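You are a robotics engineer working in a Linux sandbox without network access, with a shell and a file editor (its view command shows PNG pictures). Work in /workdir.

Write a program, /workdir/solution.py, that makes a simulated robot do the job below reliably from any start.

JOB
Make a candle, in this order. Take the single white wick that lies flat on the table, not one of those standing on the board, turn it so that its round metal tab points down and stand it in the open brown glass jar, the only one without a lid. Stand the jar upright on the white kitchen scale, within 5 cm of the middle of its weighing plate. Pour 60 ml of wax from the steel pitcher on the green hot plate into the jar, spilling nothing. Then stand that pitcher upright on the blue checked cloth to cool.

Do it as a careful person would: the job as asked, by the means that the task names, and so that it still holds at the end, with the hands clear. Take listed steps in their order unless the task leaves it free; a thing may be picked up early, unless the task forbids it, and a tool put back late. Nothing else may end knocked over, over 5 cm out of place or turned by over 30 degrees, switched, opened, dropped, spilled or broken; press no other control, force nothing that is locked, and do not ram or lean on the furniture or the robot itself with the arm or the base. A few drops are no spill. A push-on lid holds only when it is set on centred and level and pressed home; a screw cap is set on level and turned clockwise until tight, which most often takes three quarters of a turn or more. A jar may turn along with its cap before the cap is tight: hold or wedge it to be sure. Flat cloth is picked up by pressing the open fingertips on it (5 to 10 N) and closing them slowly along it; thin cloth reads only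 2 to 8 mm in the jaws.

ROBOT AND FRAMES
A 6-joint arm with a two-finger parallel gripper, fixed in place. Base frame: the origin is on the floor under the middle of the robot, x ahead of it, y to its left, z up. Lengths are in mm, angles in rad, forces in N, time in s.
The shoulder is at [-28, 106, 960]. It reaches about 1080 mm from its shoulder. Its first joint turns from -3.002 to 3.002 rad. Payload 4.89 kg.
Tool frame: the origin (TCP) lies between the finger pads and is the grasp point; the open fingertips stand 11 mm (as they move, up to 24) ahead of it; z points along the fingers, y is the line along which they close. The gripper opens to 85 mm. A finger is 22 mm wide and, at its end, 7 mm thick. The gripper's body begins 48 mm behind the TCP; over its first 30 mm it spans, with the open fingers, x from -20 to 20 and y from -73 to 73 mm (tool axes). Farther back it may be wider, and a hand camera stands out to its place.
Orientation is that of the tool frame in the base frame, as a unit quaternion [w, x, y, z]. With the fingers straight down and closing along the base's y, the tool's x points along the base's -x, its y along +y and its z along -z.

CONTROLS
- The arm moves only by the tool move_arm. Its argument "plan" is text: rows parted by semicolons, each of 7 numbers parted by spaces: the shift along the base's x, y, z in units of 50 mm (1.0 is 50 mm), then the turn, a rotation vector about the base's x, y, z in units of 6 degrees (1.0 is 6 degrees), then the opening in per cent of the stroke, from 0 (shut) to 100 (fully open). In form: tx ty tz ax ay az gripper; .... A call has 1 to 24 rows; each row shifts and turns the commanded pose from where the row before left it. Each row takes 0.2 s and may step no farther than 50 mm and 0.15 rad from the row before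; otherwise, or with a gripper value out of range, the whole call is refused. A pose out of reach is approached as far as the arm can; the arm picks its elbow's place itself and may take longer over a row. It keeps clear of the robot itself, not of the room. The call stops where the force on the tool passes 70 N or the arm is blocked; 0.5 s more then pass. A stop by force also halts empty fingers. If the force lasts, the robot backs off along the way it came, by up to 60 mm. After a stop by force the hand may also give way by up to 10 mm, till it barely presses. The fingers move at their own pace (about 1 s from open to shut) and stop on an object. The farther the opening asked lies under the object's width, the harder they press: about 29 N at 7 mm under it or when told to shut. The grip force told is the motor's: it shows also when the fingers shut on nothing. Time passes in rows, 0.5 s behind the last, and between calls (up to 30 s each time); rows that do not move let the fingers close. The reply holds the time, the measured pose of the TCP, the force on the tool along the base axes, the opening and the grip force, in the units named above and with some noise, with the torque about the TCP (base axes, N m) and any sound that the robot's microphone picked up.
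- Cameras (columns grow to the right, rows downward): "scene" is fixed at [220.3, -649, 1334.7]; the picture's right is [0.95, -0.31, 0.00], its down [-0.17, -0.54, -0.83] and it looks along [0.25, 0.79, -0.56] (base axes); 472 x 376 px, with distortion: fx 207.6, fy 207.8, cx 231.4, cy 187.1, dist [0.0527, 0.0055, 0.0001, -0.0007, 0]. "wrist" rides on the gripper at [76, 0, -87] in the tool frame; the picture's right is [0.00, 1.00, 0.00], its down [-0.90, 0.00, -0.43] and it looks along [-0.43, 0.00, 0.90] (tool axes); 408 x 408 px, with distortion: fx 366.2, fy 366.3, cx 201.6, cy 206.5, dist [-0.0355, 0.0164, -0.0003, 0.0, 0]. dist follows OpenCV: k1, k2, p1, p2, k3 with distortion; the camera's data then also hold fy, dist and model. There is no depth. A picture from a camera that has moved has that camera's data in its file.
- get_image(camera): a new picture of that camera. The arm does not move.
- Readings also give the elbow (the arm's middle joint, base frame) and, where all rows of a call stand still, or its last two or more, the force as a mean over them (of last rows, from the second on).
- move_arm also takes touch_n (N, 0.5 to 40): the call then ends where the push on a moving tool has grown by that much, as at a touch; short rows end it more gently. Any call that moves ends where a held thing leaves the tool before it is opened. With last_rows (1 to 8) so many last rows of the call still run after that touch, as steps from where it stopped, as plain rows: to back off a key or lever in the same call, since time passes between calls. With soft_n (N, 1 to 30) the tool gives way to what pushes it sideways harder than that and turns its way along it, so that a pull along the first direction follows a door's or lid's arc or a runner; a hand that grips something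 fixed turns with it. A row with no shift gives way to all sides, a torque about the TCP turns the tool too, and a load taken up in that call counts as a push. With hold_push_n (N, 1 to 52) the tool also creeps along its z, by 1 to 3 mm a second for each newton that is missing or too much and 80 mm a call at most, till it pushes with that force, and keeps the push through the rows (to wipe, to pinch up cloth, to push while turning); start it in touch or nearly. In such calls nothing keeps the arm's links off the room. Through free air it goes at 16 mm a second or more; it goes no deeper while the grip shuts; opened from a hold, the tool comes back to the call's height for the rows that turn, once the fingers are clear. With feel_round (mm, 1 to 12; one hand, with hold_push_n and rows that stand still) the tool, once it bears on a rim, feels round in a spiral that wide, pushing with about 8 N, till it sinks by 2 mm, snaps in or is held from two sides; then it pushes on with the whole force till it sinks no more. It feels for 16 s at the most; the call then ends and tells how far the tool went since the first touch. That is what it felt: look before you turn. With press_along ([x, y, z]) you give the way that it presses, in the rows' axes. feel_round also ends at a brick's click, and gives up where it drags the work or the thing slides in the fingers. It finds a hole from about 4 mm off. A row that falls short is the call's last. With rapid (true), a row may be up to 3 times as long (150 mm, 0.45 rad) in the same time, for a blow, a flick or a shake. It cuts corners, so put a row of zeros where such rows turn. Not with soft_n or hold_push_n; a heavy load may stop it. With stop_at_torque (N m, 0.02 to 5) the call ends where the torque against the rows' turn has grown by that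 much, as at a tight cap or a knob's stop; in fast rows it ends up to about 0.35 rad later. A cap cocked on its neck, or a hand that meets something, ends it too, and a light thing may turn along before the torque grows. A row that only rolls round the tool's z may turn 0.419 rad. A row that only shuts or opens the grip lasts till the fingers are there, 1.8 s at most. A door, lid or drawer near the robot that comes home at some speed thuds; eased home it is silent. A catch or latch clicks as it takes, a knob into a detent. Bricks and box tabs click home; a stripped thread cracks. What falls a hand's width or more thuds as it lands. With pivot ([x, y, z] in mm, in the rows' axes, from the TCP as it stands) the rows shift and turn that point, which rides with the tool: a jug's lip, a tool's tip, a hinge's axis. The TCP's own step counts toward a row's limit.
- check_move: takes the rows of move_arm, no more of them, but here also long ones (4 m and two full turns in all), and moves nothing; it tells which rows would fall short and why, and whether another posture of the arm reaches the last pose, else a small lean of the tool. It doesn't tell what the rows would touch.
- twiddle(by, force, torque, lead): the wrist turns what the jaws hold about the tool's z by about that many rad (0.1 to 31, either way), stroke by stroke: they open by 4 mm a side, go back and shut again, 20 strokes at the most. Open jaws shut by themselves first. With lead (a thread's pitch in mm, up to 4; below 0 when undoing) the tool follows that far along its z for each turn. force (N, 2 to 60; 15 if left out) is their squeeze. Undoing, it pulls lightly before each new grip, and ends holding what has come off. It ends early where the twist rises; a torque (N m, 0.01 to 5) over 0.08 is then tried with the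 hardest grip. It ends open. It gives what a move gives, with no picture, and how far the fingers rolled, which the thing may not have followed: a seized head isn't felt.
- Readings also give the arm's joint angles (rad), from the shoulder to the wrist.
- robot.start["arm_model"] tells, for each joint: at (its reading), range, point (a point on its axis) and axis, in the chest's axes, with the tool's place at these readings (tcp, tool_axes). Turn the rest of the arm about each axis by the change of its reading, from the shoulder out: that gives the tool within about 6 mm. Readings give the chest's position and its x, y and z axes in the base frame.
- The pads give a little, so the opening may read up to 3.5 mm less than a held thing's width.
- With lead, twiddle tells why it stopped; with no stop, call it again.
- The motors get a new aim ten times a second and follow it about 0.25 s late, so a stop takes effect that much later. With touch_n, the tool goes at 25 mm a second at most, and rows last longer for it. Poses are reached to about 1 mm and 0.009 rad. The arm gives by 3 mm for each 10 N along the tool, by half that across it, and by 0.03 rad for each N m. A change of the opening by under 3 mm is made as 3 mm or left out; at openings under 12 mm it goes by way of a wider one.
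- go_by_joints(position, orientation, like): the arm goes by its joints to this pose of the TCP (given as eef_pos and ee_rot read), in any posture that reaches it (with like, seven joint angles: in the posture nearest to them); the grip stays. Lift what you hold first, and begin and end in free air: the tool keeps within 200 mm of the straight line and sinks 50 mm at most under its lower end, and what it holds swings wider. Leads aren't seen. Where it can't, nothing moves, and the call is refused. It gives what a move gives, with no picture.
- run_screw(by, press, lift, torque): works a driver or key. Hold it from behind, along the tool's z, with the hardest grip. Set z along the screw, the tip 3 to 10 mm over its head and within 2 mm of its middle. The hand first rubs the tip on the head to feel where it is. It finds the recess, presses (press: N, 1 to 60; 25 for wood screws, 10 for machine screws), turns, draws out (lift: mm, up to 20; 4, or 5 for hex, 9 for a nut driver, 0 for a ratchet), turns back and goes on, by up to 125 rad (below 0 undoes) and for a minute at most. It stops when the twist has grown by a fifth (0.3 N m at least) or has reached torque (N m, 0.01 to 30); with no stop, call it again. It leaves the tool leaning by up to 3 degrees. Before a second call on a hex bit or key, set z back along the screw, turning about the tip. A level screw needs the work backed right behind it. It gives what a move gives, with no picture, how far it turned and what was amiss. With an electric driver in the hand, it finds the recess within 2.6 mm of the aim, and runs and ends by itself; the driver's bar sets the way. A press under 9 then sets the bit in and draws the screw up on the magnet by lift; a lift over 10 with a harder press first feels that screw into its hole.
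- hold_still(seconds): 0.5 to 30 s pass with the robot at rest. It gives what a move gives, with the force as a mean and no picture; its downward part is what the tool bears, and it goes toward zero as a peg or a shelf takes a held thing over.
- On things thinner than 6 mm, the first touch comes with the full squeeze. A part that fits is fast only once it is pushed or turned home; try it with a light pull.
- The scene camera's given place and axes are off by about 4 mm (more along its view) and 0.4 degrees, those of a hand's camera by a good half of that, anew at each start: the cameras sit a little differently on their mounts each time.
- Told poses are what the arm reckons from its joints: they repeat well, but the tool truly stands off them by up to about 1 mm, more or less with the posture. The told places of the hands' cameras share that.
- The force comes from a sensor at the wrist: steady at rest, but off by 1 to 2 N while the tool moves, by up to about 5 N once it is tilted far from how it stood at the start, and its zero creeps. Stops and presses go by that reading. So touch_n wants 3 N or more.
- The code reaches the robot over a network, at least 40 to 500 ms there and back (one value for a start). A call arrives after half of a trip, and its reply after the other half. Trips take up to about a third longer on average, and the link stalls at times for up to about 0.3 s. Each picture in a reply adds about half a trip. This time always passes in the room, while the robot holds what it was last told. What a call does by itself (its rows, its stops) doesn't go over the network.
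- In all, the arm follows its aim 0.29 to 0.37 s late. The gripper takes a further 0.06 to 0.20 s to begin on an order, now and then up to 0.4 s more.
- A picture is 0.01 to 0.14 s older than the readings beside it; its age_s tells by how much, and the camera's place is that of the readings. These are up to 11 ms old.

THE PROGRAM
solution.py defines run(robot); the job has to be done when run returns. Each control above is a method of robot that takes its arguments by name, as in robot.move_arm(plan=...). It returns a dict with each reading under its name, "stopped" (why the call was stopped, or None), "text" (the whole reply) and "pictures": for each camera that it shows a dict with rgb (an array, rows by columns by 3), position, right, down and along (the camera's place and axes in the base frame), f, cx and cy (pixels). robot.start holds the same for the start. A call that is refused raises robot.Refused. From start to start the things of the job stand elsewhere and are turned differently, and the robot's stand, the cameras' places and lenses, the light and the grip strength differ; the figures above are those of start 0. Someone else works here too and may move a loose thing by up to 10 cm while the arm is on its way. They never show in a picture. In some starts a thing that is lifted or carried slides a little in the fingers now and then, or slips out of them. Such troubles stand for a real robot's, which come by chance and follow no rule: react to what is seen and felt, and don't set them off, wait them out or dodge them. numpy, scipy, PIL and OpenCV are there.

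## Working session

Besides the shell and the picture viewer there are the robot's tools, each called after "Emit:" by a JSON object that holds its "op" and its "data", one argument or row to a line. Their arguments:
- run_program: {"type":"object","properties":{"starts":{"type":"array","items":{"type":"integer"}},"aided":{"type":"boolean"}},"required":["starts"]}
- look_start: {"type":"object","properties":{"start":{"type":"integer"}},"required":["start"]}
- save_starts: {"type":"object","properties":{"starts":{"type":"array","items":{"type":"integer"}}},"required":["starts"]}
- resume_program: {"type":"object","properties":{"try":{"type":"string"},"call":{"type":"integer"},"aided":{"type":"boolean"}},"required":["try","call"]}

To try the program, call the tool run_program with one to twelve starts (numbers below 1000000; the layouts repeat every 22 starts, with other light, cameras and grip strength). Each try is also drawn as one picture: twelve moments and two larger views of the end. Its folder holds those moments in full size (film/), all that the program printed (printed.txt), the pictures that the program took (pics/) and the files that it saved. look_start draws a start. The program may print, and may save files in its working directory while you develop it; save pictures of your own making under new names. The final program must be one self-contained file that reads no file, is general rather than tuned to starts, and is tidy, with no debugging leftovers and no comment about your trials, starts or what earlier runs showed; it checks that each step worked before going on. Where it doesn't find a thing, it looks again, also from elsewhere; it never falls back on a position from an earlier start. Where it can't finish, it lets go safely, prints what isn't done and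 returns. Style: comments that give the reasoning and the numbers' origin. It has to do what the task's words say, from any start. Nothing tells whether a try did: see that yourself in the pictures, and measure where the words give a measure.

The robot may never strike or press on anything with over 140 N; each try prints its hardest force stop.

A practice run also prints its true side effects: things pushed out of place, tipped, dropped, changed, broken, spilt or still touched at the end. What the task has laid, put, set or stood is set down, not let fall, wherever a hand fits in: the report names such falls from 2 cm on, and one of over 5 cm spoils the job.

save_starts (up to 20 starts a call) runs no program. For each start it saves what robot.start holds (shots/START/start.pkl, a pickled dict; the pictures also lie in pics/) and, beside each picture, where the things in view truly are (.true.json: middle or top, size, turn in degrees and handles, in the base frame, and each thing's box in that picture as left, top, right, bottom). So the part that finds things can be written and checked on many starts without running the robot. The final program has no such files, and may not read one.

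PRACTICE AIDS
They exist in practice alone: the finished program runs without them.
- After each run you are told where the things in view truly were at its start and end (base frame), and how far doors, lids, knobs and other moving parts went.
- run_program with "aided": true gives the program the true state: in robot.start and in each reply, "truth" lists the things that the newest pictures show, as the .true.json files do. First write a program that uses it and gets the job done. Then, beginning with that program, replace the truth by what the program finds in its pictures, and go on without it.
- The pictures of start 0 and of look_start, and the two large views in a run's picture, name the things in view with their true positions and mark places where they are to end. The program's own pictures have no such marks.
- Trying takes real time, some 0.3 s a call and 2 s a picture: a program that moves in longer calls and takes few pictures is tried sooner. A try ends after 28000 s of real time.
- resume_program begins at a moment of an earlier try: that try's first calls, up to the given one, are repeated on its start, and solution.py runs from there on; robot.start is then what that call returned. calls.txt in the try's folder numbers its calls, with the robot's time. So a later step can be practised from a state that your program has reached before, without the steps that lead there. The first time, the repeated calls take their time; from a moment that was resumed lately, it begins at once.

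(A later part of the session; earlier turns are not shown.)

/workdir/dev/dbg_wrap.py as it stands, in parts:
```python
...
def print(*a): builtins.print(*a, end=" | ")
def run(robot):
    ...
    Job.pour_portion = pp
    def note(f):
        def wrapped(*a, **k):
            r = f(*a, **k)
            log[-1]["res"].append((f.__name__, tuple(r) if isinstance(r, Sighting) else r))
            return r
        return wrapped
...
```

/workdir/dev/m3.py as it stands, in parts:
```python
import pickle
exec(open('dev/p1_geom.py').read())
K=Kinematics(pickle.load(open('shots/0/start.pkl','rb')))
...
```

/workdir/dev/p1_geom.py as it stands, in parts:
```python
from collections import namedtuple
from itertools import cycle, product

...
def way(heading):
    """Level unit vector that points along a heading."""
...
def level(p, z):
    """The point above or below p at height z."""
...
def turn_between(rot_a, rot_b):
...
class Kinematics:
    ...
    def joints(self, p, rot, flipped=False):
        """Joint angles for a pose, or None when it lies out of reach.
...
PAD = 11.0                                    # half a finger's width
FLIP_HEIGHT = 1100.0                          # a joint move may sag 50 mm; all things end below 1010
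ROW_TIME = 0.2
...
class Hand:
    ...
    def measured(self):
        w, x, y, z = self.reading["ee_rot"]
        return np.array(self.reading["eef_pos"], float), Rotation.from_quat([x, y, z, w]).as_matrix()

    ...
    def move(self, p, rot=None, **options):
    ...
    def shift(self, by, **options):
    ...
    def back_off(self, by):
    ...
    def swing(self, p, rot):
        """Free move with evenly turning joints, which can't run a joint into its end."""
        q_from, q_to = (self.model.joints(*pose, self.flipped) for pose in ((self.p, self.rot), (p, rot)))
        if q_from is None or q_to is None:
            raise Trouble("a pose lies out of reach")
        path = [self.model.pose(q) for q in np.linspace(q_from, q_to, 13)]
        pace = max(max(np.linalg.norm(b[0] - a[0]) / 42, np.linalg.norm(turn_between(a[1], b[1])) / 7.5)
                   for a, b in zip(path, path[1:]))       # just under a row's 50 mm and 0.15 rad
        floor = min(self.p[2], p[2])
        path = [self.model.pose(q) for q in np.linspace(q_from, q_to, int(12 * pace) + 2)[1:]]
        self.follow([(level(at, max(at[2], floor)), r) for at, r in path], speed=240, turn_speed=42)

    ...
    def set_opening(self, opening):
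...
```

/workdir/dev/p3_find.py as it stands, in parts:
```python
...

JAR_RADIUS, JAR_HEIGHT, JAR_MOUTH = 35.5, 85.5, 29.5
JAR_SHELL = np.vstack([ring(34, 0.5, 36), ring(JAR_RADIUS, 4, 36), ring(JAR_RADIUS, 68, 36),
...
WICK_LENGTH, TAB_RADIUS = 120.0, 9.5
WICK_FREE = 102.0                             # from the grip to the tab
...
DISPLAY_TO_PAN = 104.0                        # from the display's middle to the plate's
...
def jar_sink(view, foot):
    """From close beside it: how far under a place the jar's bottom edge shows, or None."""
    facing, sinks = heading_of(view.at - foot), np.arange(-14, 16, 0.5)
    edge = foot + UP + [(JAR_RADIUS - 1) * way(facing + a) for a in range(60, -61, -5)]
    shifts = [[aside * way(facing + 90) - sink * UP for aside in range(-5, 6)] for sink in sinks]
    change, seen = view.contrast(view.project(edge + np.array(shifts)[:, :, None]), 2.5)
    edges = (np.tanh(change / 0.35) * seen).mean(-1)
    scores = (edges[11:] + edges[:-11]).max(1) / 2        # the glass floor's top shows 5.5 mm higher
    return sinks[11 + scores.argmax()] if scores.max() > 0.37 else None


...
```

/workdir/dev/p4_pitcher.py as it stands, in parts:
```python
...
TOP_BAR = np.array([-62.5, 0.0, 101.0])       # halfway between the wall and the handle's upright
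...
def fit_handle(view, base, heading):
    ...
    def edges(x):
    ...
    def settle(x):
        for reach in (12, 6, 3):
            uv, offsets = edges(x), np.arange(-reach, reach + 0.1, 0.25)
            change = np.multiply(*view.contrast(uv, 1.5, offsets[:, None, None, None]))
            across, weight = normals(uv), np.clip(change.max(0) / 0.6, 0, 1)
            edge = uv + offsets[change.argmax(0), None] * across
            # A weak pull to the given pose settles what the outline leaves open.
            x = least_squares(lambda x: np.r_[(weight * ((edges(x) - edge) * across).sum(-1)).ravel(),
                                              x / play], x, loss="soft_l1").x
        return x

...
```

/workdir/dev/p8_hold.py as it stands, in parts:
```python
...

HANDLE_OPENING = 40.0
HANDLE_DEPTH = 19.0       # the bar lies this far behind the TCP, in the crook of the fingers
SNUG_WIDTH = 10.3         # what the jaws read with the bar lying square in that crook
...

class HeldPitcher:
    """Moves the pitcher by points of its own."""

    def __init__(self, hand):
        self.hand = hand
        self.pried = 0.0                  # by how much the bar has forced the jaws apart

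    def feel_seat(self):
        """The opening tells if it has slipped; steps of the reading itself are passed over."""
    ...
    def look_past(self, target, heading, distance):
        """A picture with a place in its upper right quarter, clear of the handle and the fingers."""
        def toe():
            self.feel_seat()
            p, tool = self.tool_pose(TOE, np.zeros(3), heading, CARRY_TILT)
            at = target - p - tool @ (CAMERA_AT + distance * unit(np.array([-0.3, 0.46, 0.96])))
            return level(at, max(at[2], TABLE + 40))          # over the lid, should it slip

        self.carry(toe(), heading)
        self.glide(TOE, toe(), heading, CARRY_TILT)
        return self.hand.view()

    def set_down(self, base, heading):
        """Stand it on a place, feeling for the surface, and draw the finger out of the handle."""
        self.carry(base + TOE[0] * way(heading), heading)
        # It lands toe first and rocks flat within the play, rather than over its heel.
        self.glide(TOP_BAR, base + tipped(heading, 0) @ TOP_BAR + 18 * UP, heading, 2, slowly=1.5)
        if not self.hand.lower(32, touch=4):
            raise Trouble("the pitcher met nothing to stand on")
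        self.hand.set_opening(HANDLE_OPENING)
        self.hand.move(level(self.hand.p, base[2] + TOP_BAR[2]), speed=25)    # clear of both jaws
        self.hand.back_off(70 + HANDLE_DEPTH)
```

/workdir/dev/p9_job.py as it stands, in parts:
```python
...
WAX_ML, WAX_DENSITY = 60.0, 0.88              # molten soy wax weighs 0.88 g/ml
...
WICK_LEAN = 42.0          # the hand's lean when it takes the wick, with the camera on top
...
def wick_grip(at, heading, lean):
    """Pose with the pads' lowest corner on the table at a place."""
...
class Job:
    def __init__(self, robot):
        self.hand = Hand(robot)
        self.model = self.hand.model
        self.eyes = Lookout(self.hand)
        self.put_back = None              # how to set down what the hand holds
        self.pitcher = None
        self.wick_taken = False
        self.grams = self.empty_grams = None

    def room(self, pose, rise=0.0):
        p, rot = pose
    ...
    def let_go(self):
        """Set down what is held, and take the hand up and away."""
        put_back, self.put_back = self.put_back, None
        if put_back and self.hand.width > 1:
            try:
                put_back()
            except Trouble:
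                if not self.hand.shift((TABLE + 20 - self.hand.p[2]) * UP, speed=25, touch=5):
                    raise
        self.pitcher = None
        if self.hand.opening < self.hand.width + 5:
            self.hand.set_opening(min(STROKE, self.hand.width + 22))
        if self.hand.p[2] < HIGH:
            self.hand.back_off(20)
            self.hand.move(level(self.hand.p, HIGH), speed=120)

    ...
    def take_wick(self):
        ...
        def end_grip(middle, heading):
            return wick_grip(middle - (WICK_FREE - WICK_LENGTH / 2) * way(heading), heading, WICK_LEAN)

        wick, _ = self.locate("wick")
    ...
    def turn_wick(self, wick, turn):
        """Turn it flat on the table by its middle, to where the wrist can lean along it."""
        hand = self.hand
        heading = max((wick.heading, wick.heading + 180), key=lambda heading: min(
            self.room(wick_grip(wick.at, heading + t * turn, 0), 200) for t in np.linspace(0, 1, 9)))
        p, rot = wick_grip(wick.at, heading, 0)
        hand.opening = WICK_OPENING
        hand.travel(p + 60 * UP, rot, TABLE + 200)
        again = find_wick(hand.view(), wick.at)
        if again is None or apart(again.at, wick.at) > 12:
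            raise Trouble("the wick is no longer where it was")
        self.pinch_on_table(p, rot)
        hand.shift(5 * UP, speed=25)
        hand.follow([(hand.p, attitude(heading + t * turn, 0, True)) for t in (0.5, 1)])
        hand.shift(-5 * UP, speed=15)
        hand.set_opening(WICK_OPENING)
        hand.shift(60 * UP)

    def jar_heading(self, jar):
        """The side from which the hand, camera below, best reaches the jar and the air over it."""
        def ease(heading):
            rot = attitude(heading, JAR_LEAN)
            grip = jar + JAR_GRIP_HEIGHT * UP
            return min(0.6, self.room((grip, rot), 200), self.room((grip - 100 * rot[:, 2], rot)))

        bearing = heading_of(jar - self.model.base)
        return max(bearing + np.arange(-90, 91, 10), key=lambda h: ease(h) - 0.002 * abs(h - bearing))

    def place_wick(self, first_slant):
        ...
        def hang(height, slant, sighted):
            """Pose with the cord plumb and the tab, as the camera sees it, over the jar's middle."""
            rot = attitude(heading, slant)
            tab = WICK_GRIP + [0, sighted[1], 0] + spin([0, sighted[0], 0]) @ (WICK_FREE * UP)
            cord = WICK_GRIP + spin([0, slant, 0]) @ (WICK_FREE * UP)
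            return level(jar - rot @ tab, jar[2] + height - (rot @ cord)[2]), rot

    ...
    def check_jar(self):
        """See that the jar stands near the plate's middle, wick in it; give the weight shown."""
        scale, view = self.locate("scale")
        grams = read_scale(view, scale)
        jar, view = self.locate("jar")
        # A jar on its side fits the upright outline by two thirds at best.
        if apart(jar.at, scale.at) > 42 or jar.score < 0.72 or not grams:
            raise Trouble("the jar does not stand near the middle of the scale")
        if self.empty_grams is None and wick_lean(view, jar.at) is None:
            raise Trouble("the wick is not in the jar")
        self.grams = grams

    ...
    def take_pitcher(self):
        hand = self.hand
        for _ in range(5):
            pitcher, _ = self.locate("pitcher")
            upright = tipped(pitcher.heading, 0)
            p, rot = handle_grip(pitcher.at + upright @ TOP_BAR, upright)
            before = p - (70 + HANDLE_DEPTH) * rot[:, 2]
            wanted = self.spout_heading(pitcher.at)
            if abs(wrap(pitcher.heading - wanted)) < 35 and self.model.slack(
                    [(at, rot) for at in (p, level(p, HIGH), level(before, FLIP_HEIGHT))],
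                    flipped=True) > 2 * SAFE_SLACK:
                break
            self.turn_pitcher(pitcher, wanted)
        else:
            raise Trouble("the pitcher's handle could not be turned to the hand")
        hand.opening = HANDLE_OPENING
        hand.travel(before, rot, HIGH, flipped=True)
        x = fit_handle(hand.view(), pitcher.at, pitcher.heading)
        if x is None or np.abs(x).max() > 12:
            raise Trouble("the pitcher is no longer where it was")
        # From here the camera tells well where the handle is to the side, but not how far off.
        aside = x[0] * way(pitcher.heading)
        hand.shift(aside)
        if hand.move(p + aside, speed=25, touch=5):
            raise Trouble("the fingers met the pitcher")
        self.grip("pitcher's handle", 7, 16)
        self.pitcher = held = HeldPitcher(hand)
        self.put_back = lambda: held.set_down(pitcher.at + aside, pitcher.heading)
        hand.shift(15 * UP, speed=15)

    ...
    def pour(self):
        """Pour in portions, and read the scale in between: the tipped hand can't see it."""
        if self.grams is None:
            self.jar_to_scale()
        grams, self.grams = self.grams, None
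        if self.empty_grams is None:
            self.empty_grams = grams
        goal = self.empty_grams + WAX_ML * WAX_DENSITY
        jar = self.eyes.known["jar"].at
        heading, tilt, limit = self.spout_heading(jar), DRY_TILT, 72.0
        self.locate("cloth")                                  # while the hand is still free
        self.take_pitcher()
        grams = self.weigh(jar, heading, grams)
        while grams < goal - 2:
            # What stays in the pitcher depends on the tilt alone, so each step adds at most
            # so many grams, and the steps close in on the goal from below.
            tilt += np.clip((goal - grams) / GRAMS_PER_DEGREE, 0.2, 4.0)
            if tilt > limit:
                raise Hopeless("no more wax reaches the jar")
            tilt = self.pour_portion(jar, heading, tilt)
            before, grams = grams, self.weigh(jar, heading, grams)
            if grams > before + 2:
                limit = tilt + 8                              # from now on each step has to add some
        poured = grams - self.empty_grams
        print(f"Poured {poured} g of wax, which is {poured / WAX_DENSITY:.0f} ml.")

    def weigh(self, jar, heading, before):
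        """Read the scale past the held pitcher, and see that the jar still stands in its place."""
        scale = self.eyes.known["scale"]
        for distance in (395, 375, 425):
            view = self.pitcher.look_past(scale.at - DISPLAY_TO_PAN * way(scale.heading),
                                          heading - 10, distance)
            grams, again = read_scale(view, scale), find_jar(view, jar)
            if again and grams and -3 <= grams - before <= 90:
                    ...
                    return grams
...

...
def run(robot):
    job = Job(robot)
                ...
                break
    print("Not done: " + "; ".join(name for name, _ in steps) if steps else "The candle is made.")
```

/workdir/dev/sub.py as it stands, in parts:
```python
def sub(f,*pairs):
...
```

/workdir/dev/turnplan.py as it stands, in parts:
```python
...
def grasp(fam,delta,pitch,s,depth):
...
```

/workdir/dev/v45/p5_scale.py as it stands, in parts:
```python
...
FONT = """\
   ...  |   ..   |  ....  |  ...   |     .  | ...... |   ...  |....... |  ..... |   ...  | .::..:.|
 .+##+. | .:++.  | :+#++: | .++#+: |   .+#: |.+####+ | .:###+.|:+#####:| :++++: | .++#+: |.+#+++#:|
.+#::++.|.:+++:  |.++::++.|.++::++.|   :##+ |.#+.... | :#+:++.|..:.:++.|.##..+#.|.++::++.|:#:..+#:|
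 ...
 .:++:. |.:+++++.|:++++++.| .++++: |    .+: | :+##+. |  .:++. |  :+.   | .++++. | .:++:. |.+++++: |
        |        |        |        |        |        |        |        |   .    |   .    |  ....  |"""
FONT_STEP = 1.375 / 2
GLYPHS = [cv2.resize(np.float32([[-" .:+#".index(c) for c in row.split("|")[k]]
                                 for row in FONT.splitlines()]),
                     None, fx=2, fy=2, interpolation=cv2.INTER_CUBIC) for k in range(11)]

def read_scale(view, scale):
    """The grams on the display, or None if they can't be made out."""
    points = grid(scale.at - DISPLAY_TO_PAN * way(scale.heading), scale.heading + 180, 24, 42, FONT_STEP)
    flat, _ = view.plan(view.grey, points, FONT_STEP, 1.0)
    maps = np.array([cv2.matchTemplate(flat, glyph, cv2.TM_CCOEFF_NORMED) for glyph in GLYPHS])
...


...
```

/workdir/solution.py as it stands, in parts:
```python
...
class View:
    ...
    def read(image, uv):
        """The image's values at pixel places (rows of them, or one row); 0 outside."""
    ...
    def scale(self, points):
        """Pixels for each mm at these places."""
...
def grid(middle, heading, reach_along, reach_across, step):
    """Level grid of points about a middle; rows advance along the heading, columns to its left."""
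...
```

```bash
cd /workdir; python - <<'E'
exec(open('dev/sub.py').read())
sub('dev/p1_geom.py',
('from collections import namedtuple\n','''"""Make a candle: wick into the jar, jar onto the scale, 60 ml of wax, pitcher onto the cloth.

The wrist camera finds each thing by its known shape and looks again just before each grasp.
Things are set down by touch, and the wax is measured by reading the scale's display.
"""

from collections import namedtuple
'''),
("FLIP_HEIGHT = 1100.0                          # a joint move may sag 50 mm; all things end below 1010","FLIP_HEIGHT = 1100.0                          # a joint move may sag 50 mm; things end below 1010"),
("        return np.array(self.reading[\"eef_pos\"], float), Rotation.from_quat([x, y, z, w]).as_matrix()",
 "        rot = Rotation.from_quat([x, y, z, w]).as_matrix()\n        return np.array(self.reading[\"eef_pos\"], float), rot"),
("        q_from, q_to = (self.model.joints(*pose, self.flipped) for pose in ((self.p, self.rot), (p, rot)))",
 "        q_from = self.model.joints(self.p, self.rot, self.flipped)\n        q_to = self.model.joints(p, rot, self.flipped)"),
("        pace = max(max(np.linalg.norm(b[0] - a[0]) / 42, np.linalg.norm(turn_between(a[1], b[1])) / 7.5)\n",
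 "        pace = max(max(np.linalg.norm(b[0] - a[0]) / 42,\n                       np.linalg.norm(turn_between(a[1], b[1])) / 7.5)\n"))
sub('dev/p3_find.py',
("max(1) / 2        # the glass floor's top shows 5.5 mm higher","max(1) / 2        # the floor's top shows 5.5 mm higher"),
("JAR_RADIUS, JAR_HEIGHT, JAR_MOUTH = 35.5, 85.5, 29.5","JAR_RADIUS, JAR_HEIGHT = 35.5, 85.5"))
sub('dev/p4_pitcher.py',
('''            # A weak pull to the given pose settles what the outline leaves open.
            x = least_squares(lambda x: np.r_[(weight * ((edges(x) - edge) * across).sum(-1)).ravel(),
                                              x / play], x, loss="soft_l1").x
''','''
            def misfit(x):
                """A weak pull to the given pose settles what the outline leaves open."""
                return np.r_[(weight * ((edges(x) - edge) * across).sum(-1)).ravel(), x / play]

            x = least_squares(misfit, x, loss="soft_l1").x
'''))
sub('dev/p5_scale.py',
('|  ....  |"""','|  ....  |\n"""'),
("    points = grid(scale.at - DISPLAY_TO_PAN * way(scale.heading), scale.heading + 180, 24, 42, FONT_STEP)\n",
 "    points = grid(display_of(scale), scale.heading + 180, 24, 42, FONT_STEP)\n"),
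('''def read_scale(view''','''def display_of(scale):
    return scale.at - DISPLAY_TO_PAN * way(scale.heading)


def read_scale(view'''))
sub('dev/p8_hold.py',
('in its upper right quarter, clear of the handle and the fingers."""','in its upper right quarter, clear of handle and fingers."""'),
('''        self.hand.set_opening(HANDLE_OPENING)
        self.hand.move(level(self.hand.p, base[2] + TOP_BAR[2]), speed=25)    # clear of both jaws
        self.hand.back_off(70 + HANDLE_DEPTH)
''','''        leave_handle(self.hand, base)
'''),
('''class HeldPitcher:''','''def leave_handle(hand, base):
    """Open, bring the bar midway between the jaws, and draw the finger out of the handle."""
    hand.set_opening(HANDLE_OPENING)
    hand.move(level(hand.p, base[2] + TOP_BAR[2]), speed=25)
    hand.back_off(HANDLE_APPROACH)


class HeldPitcher:'''),
('''"""Stand it on a place, feeling for the surface, and draw the finger out of the handle."""''','''"""Stand it on a place, feeling for the surface, and let go of it."""'''),
('''HANDLE_OPENING = 40.0
''','''HANDLE_OPENING = 40.0     # leaves 14 mm over and under the bar
HANDLE_APPROACH = 89.0    # from this far back the camera sees the whole handle
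'''))
sub('dev/p9_job.py',
("            return wick_grip(middle - (WICK_FREE - WICK_LENGTH / 2) * way(heading), heading, WICK_LEAN)\n",
 "            end = middle - (WICK_FREE - WICK_LENGTH / 2) * way(heading)\n            return wick_grip(end, heading, WICK_LEAN)\n"),
('''        heading = max((wick.heading, wick.heading + 180), key=lambda heading: min(
            self.room(wick_grip(wick.at, heading + t * turn, 0), 200) for t in np.linspace(0, 1, 9)))
''','''
        def ease(heading):
            return min(self.room(wick_grip(wick.at, h, 0), 200)
                       for h in np.linspace(heading, heading + turn, 9))

        heading = max((wick.heading, wick.heading + 180), key=ease)
'''),
("        return max(bearing + np.arange(-90, 91, 10), key=lambda h: ease(h) - 0.002 * abs(h - bearing))\n",
 "        return bearing + max(range(-90, 91, 10), key=lambda h: ease(bearing + h) - 0.002 * abs(h))\n"),
('and the tab, as the camera sees it, over the jar\'s middle."""','and the tab, where it is seen, over the jar\'s middle."""'),
("limit = tilt + 8                              # from now on each step has to add some","limit = tilt + 8                              # from now on steps have to add some"),
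('''        if self.hand.opening < self.hand.width + 5:
''','''        if self.hand.opening == 0:
'''),
("(70 + HANDLE_DEPTH) * rot","HANDLE_APPROACH * rot"),
('''        hand.shift(aside)
''','''        hand.shift(aside)
        self.put_back = lambda: leave_handle(hand, pitcher.at)
'''),
('''            view = self.pitcher.look_past(scale.at - DISPLAY_TO_PAN * way(scale.heading),
                                          heading - 10, distance)
''','''            view = self.pitcher.look_past(display_of(scale), heading - 10, distance)
'''),
('''wick in it; give the weight shown."""''','''wick in it; note the weight shown."""'''),
('''        poured = grams - self.empty_grams
        print(f"Poured {poured} g of wax, which is {poured / WAX_DENSITY:.0f} ml.")
''','''        poured = grams - self.empty_grams
        print(f"Poured {poured} g of wax, which is {poured / WAX_DENSITY:.0f} ml.")
        if poured > 1.15 * WAX_ML * WAX_DENSITY:
            self.faults.append("there is too much wax in the jar")
'''),
('''        self.grams = self.empty_grams = None
''','''        self.grams = self.empty_grams = None
        self.faults = []                  # what can't be made good
'''),
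('''    print("Not done: " + "; ".join(name for name, _ in steps) if steps else "The candle is made.")''',
'''    left = job.faults + [name for name, _ in steps]
    print("Not done: " + "; ".join(left) if left else "The candle is made.")'''))
sub('dev/dbg_wrap.py',
('''    def note(f):''','''    _grip = Job.grip
    def grip(self, name, *a):
        try: _grip(self, name, *a)
        finally:
            if "handle" in name: print("grip %.1f/%.0fN" % (self.hand.width, self.hand.reading["gripper_force"]))
    Job.grip = grip
    def note(f):'''))
E
sh dev/build.sh dbg_wrap.py; awk 'length>100{print FILENAME": "FNR}' dev/p*.py; python dev/t31.py | cut -c1-60 | head -2; python -c "
exec(open('solution.py').read()); print(GLYPHS[0].shape)"
```

```text
1551 ../solution.py
0 slack 0.75 lid 46 tray 91 3 [-84. 459. 776.] [-83. 414. 77
(24, 16) | 
```

Emit:
{"op": "run_program", "data": {
  "starts": [2004,2042,2013,2057,2030,2015]
}}

```text
start 2004: the program ran to its end; ended at 509 s after 211 calls; force stops 0; side effects: none; picture: runs/052_start2004/film.png
truly, at the start (base frame, mm): waxed wick middle [495.0, 6.0, 745.0], turned -90.0 degrees; candle jar middle [616.0, 84.0, 783.0], turned -176.0 degrees; kitchen scale pan top [778.0, 390.0, 758.0], turned -90.0 degrees; pouring pitcher middle [1021.0, -15.0, 871.0], turned -135.0 degrees; cleaning cloth middle [700.0, -337.0, 741.0], its own corners [[565.0, -215.0, 741.0], [579.0, -471.0, 741.0], [834.0, -460.0, 741.0], [823.0, -201.0, 742.0]], 100% lying open; teaspoon middle [660.0, -120.0, 747.0], turned -80.0 degrees; petal bowl middle [770.0, -110.0, 768.0], turned -90.0 degrees; soy wax block middle [728.0, 72.0, 751.0], turned -84.0 degrees; soy wax block middle [725.0, 130.0, 751.0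], turned -82.0 degrees; soy wax block middle [778.0, 72.0, 751.0], turned -90.0 degrees; wax tray middle [750.0, 130.0, 749.0], turned -87.0 degrees; soy wax block middle [775.0, 130.0, 751.0], turned -88.0 degrees; soy wax block middle [722.0, 188.0, 751.0], turned -93.0 degrees
truly, at the end (base frame, mm): candle jar middle [795.0, 391.0, 801.0], turned -96.0 degrees; kitchen scale pan top [778.0, 390.0, 758.0], turned -90.0 degrees; pouring pitcher middle [687.0, -353.0, 798.0], turned 47.0 degrees; cleaning cloth middle [700.0, -337.0, 741.0], its own corners [[565.0, -215.0, 741.0], [579.0, -471.0, 741.0], [834.0, -460.0, 741.0], [823.0, -201.0, 742.0]], 100% lying open; teaspoon middle [660.0, -120.0, 747.0], turned -80.0 degrees; petal bowl middle [770.0, -110.0, 768.0], turned -90.0 degrees
truly, parts that move: heat dial turns from 0 (shut) to 150 (open) degrees: 0 at the start, 0 to 0 on the way, 0 at the end; kitchen scale tare button slides from 0 (shut) to 2 (open) mm: -0 at the start, -0 to -0 on the way, -0 at the end; spray bottle trigger turns from 0 (shut) to 20 (open) degrees: -0 at the start, -0 to -0 on the way, -0 at the end
grip 10.1/34N | 196>53.0/53.0 w9.7 -0.11 -0.02 | 196>57.0/57.1 w9.7 +0.56 -0.29 +0.16 +0.16 +0.16 | 196>61.1/61.1 w9.7 +0.04 +0.00 | 225>63.1/63.2 w9.7 -0.13 +0.19 +0.12 | 246>63.5/63.3 w9.7 -0.15 -0.14 | Poured 51 g of wax, which is 58 ml. | The candle is made. | pics 39 zoom 1.020 sink [1.0, 1.0, 0.5, 0.5, 1.0, 1.5, 0.5, 1.0] lean [0, 0] |

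start 2042: the program ran to its end; ended at 643 s after 237 calls; force stops 0; side effects: none; picture: runs/052_start2042/film.png
truly, at the start (base frame, mm): waxed wick middle [495.0, 56.0, 745.0], turned -90.0 degrees; candle jar middle [594.0, 397.0, 783.0], turned 105.0 degrees; kitchen scale pan top [778.0, 440.0, 758.0], turned -90.0 degrees; pouring pitcher middle [1024.0, 86.0, 871.0], turned -20.0 degrees; cleaning cloth middle [700.0, -287.0, 741.0], its own corners [[565.0, -165.0, 741.0], [579.0, -421.0, 741.0], [834.0, -410.0, 741.0], [823.0, -151.0, 742.0]], 100% lying open; jar lid middle [500.0, 500.0, 747.0], turned -90.0 degrees
truly, at the end (base frame, mm): candle jar middle [796.0, 439.0, 801.0], turned 119.0 degrees; kitchen scale pan top [778.0, 440.0, 758.0], turned -90.0 degrees; pouring pitcher middle [690.0, -300.0, 798.0], turned 48.0 degrees; cleaning cloth middle [700.0, -287.0, 741.0], its own corners [[565.0, -165.0, 741.0], [579.0, -421.0, 741.0], [834.0, -410.0, 741.0], [823.0, -151.0, 742.0]], 100% lying open; teaspoon middle [660.0, -70.0, 747.0], turned -80.0 degrees; petal bowl middle [770.0, -60.0, 768.0], turned -90.0 degrees; spray bottle trigger middle [992.0, -405.0, 965.0], turned to -0.0 degrees (shut 0.0, open 20.0)
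truly, parts that move: heat dial turns from 0 (shut) to 150 (open) degrees: 0 at the start, 0 to 0 on the way, 0 at the end; kitchen scale tare button slides from 0 (shut) to 2 (open) mm: -0 at the start, -0 to -0 on the way, -0 at the end; spray bottle trigger turns from 0 (shut) to 20 (open) degrees: -0 at the start, -0 to -0 on the way, -0 at the end
grip 10.4/35N | 196>53.0/52.9 w13.2 +0.36 -0.26 -0.13 | 196>56.9/56.6 w12.8 -0.07 +0.32 -0.20 +0.27 -0.29 | 196>60.6/60.7 w12.4 -0.20 +0.51 +0.03 | 210>63.9/63.7 w12.4 -0.14 +0.33 -0.16 +0.23 -0.25 | 235>64.8/65.2 w12.0 +0.30 -0.18 -0.18 +0.17 +0.41 | 245>65.5/65.5 w12.0 -0.12 +0.09 | 245>65.9/65.8 w12.0 -0.03 -0.09 | 246>66.0/65.9 w12.0 -0.15 -0.23 +0.33 +0.26 -0.12 | Poured 53 g of wax, which is 60 ml. | The candle is made. | pics 36 zoom 1.032 sink [1.0, 1.5, 1.5] lean [0, 0] |

start 2013: the program ran to its end; ended at 460 s after 188 calls; force stops 0; side effects: none; picture: runs/052_start2013/film.png
truly, at the start (base frame, mm): waxed wick middle [495.0, 106.0, 745.0], turned -90.0 degrees; candle jar middle [434.0, 240.0, 783.0], turned 116.0 degrees; kitchen scale pan top [778.0, 490.0, 758.0], turned -90.0 degrees; pouring pitcher middle [1040.0, 90.0, 871.0], turned -139.0 degrees; cleaning cloth middle [700.0, -237.0, 741.0], its own corners [[565.0, -115.0, 741.0], [579.0, -371.0, 741.0], [834.0, -360.0, 741.0], [823.0, -101.0, 742.0]], 100% lying open
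truly, at the end (base frame, mm): candle jar middle [795.0, 486.0, 801.0], turned 38.0 degrees; kitchen scale pan top [778.0, 490.0, 758.0], turned -90.0 degrees; pouring pitcher middle [689.0, -258.0, 798.0], turned 55.0 degrees; cleaning cloth middle [700.0, -237.0, 741.0], its own corners [[565.0, -115.0, 741.0], [579.0, -371.0, 741.0], [834.0, -360.0, 741.0], [823.0, -101.0, 742.0]], 100% lying open; teaspoon middle [660.0, -20.0, 747.0], turned -80.0 degrees; petal bowl middle [770.0, -10.0, 768.0], turned -90.0 degrees
truly, parts that move: heat dial turns from 0 (shut) to 150 (open) degrees: 0 at the start, 0 to 0 on the way, 0 at the end; kitchen scale tare button slides from 0 (shut) to 2 (open) mm: -0 at the start, -0 to -0 on the way, -0 at the end; spray bottle trigger turns from 0 (shut) to 20 (open) degrees: -0 at the start, -0 to -0 on the way, -0 at the end
grip 10.4/30N | 196>53.0/53.1 w10.0 -0.39 +0.23 +0.23 -0.00 | 196>57.1/57.2 w10.0 +0.08 +0.10 | 202>61.1/60.9 w10.0 -0.01 -0.13 | 241>61.6/61.5 w10.0 -0.26 +0.41 -0.12 | Poured 56 g of wax, which is 64 ml. | The candle is made. | pics 37 zoom 1.025 sink [2.5, 3.0, 3.0, 3.0, 3.0, 3.5, 3.5, 3.0] lean [0, 3] |

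start 2057: the program ran to its end; ended at 472 s after 198 calls; force stops 0; side effects: none; picture: runs/052_start2057/film.png
truly, at the start (base frame, mm): waxed wick middle [495.0, 106.0, 745.0], turned -90.0 degrees; candle jar middle [434.0, 240.0, 783.0], turned 116.0 degrees; kitchen scale pan top [778.0, 490.0, 758.0], turned -90.0 degrees; pouring pitcher middle [1040.0, 90.0, 871.0], turned -139.0 degrees; cleaning cloth middle [700.0, -237.0, 741.0], its own corners [[565.0, -115.0, 741.0], [579.0, -371.0, 741.0], [834.0, -360.0, 741.0], [823.0, -101.0, 742.0]], 100% lying open; teaspoon middle [660.0, -20.0, 747.0], turned -80.0 degrees
truly, at the end (base frame, mm): candle jar middle [795.0, 499.0, 801.0], turned 37.0 degrees; kitchen scale pan top [778.0, 490.0, 758.0], turned -90.0 degrees; pouring pitcher middle [995.0, 106.0, 871.0], turned 105.0 degrees; cleaning cloth middle [700.0, -237.0, 741.0], its own corners [[565.0, -115.0, 741.0], [579.0, -371.0, 741.0], [834.0, -360.0, 741.0], [823.0, -101.0, 742.0]], 100% lying open; heat dial middle [894.0, 110.0, 771.0], turned to 0.0 degrees (shut 0.0, open 150.0); hot plate middle [1020.0, 110.0, 777.0], turned -90.0 degrees; petal bowl middle [770.0, -10.0, 768.0], turned -90.0 degrees; soy wax block middle [778.0, 172.0, 751.0], turned -90.0 degrees; hot plate cord middle [1106.0, -96.0, 748.0]; soy wax block middle [728.0, 172.0, 751.0], turned -84.0 degrees; soy wax block middle [775.0, 230.0, 751.0], turned -88.0 degrees; hot plate plug middle [1138.0, -180.0, 802.0], turned -90.0 degrees; wax tray middle [750.0, 230.0, 749.0], turned -87.0 degrees; teaspoon middle [660.0, -20.0, 747.0], turned -80.0 degrees; soy wax block middle [725.0, 230.0, 751.0], turned -82.0 degrees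; soy wax block middle [772.0, 288.0, 751.0], turned -86.0 degrees
truly, parts that move: heat dial turns from 0 (shut) to 150 (open) degrees: 0 at the start, 0 to 0 on the way, 0 at the end; kitchen scale tare button slides from 0 (shut) to 2 (open) mm: -0 at the start, -0 to -0 on the way, -0 at the end; spray bottle trigger turns from 0 (shut) to 20 (open) degrees: -0 at the start, -0 to -0 on the way, -0 at the end
grip 15.2/23N | 196>53.0/52.8 w14.8 +0.16 +0.40 -0.10 | 196>56.8/56.5 w14.8 +0.04 +0.17 +0.17 -0.34 -0.34 | 196>60.5/60.6 w14.8 -0.05 -0.16 +0.44 +0.11 | 196>64.6/64.7 w14.8 -0.02 +0.09 | 196>68.7/68.7 w14.4 -0.07 +0.04 | Trouble (pour 60 ml of wax): no more wax reaches the jar | Not done: pour 60 ml of wax; stand the pitcher on the cloth | pics 37 zoom 1.018 sink [-5.0, -5.0, -4.5, -4.5, -5.0, -4.0, -4.0, -4.0] lean [0, 0] |

start 2030: the program ran to its end; ended at 490 s after 184 calls; force stops 0; side effects: none; picture: runs/052_start2030/film.png
truly, at the start (base frame, mm): waxed wick middle [545.0, 6.0, 745.0], turned -90.0 degrees; candle jar middle [454.0, 241.0, 783.0], turned 135.0 degrees; kitchen scale pan top [828.0, 390.0, 758.0], turned -90.0 degrees; pouring pitcher middle [1051.0, -18.0, 871.0], turned 161.0 degrees; cleaning cloth middle [750.0, -337.0, 741.0], its own corners [[615.0, -215.0, 741.0], [629.0, -471.0, 741.0], [884.0, -460.0, 741.0], [873.0, -201.0, 742.0]], 100% lying open; teaspoon middle [710.0, -120.0, 747.0], turned -80.0 degrees
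truly, at the end (base frame, mm): candle jar middle [849.0, 394.0, 801.0], turned 47.0 degrees; kitchen scale pan top [828.0, 390.0, 758.0], turned -90.0 degrees; pouring pitcher middle [735.0, -353.0, 798.0], turned 50.0 degrees; cleaning cloth middle [750.0, -337.0, 741.0], its own corners [[615.0, -215.0, 741.0], [629.0, -471.0, 741.0], [884.0, -460.0, 741.0], [873.0, -201.0, 742.0]], 100% lying open; teaspoon middle [710.0, -120.0, 747.0], turned -80.0 degrees; petal bowl middle [820.0, -110.0, 768.0], turned -90.0 degrees
truly, parts that move: kitchen scale tare button slides from 0 (shut) to 2 (open) mm: -0 at the start, -0 to -0 on the way, -0 at the end; heat dial turns from 0 (shut) to 150 (open) degrees: 0 at the start, 0 to 0 on the way, 0 at the end; spray bottle trigger turns from 0 (shut) to 20 (open) degrees: -0 at the start, -0 to -0 on the way, -0 at the end
grip 10.9/28N | 196>53.0/53.0 w10.2 +0.02 -0.01 | 196>57.0/57.1 w9.9 -0.06 +0.11 | 196>61.1/61.0 w9.9 +0.06 -0.13 | 206>64.5/64.5 w9.9 -0.03 +0.16 +0.16 -0.05 | 244>64.9/65.0 w9.9 +0.14 -0.20 +0.14 | Poured 52 g of wax, which is 59 ml. | The candle is made. | pics 35 zoom 1.030 sink [-4.0, -3.0, -4.0, -3.5, -3.5, -4.0, -4.5] lean [3, 3] |

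start 2015: the program ran to its end; ended at 478 s after 216 calls; force stops 0; side effects: none; picture: runs/052_start2015/film.png
truly, at the start (base frame, mm): waxed wick middle [495.0, 6.0, 745.0], turned -90.0 degrees; candle jar middle [536.0, 268.0, 783.0], turned 5.0 degrees; kitchen scale pan top [778.0, 390.0, 758.0], turned -90.0 degrees; pouring pitcher middle [1032.0, 28.0, 871.0], turned -158.0 degrees; cleaning cloth middle [700.0, -337.0, 741.0], its own corners [[565.0, -215.0, 741.0], [579.0, -471.0, 741.0], [834.0, -460.0, 741.0], [823.0, -201.0, 742.0]], 100% lying open; teaspoon middle [660.0, -120.0, 747.0], turned -80.0 degrees; petal bowl middle [770.0, -110.0, 768.0], turned -90.0 degrees; soy wax block middle [728.0, 72.0, 751.0], turned -84.0 degrees; soy wax block middle [725.0, 130.0, 751.0], turned -82.0 degrees; soy wax block middle [778.0, 72.0, 751.0], turned -90.0 degrees; wax tray middle [750.0, 130.0, 749.0], turned -87.0 degrees; soy wax block middle [775.0, 130.0, 751.0], turned -88.0 degrees
truly, at the end (base frame, mm): candle jar middle [795.0, 394.0, 801.0], turned 65.0 degrees; kitchen scale pan top [778.0, 390.0, 758.0], turned -90.0 degrees; pouring pitcher middle [688.0, -353.0, 798.0], turned 48.0 degrees; cleaning cloth middle [700.0, -337.0, 741.0], its own corners [[565.0, -215.0, 741.0], [579.0, -471.0, 741.0], [834.0, -460.0, 741.0], [823.0, -201.0, 742.0]], 100% lying open; teaspoon middle [660.0, -120.0, 747.0], turned -80.0 degrees; petal bowl middle [770.0, -110.0, 768.0], turned -90.0 degrees; spray bottle trigger middle [993.0, -454.0, 965.0], turned to -0.0 degrees (shut 0.0, open 20.0)
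truly, parts that move: heat dial turns from 0 (shut) to 150 (open) degrees: 0 at the start, 0 to 0 on the way, 0 at the end; kitchen scale tare button slides from 0 (shut) to 2 (open) mm: -0 at the start, -0 to -0 on the way, -0 at the end; spray bottle trigger turns from 0 (shut) to 20 (open) degrees: -0 at the start, -0 to -0 on the way, -0 at the end
Trouble (stand the wick in the jar): the wick caught on the jar | grip 9.6/32N | 196>53.0/53.1 w9.3 -0.21 +0.67 -0.55 +0.15 | 196>57.1/57.0 w9.3 -0.16 +0.25 +0.31 -0.13 | 217>59.7/59.7 w9.3 -0.01 -0.23 +0.45 +0.01 | 243>60.2/60.2 w9.3 -0.16 +0.28 +0.20 +0.06 | Poured 54 g of wax, which is 61 ml. | The candle is made. | pics 40 zoom 1.017 sink [-0.5, -0.5, -1.0, -0.5, -0.5] lean [None, 0, 0] |
```

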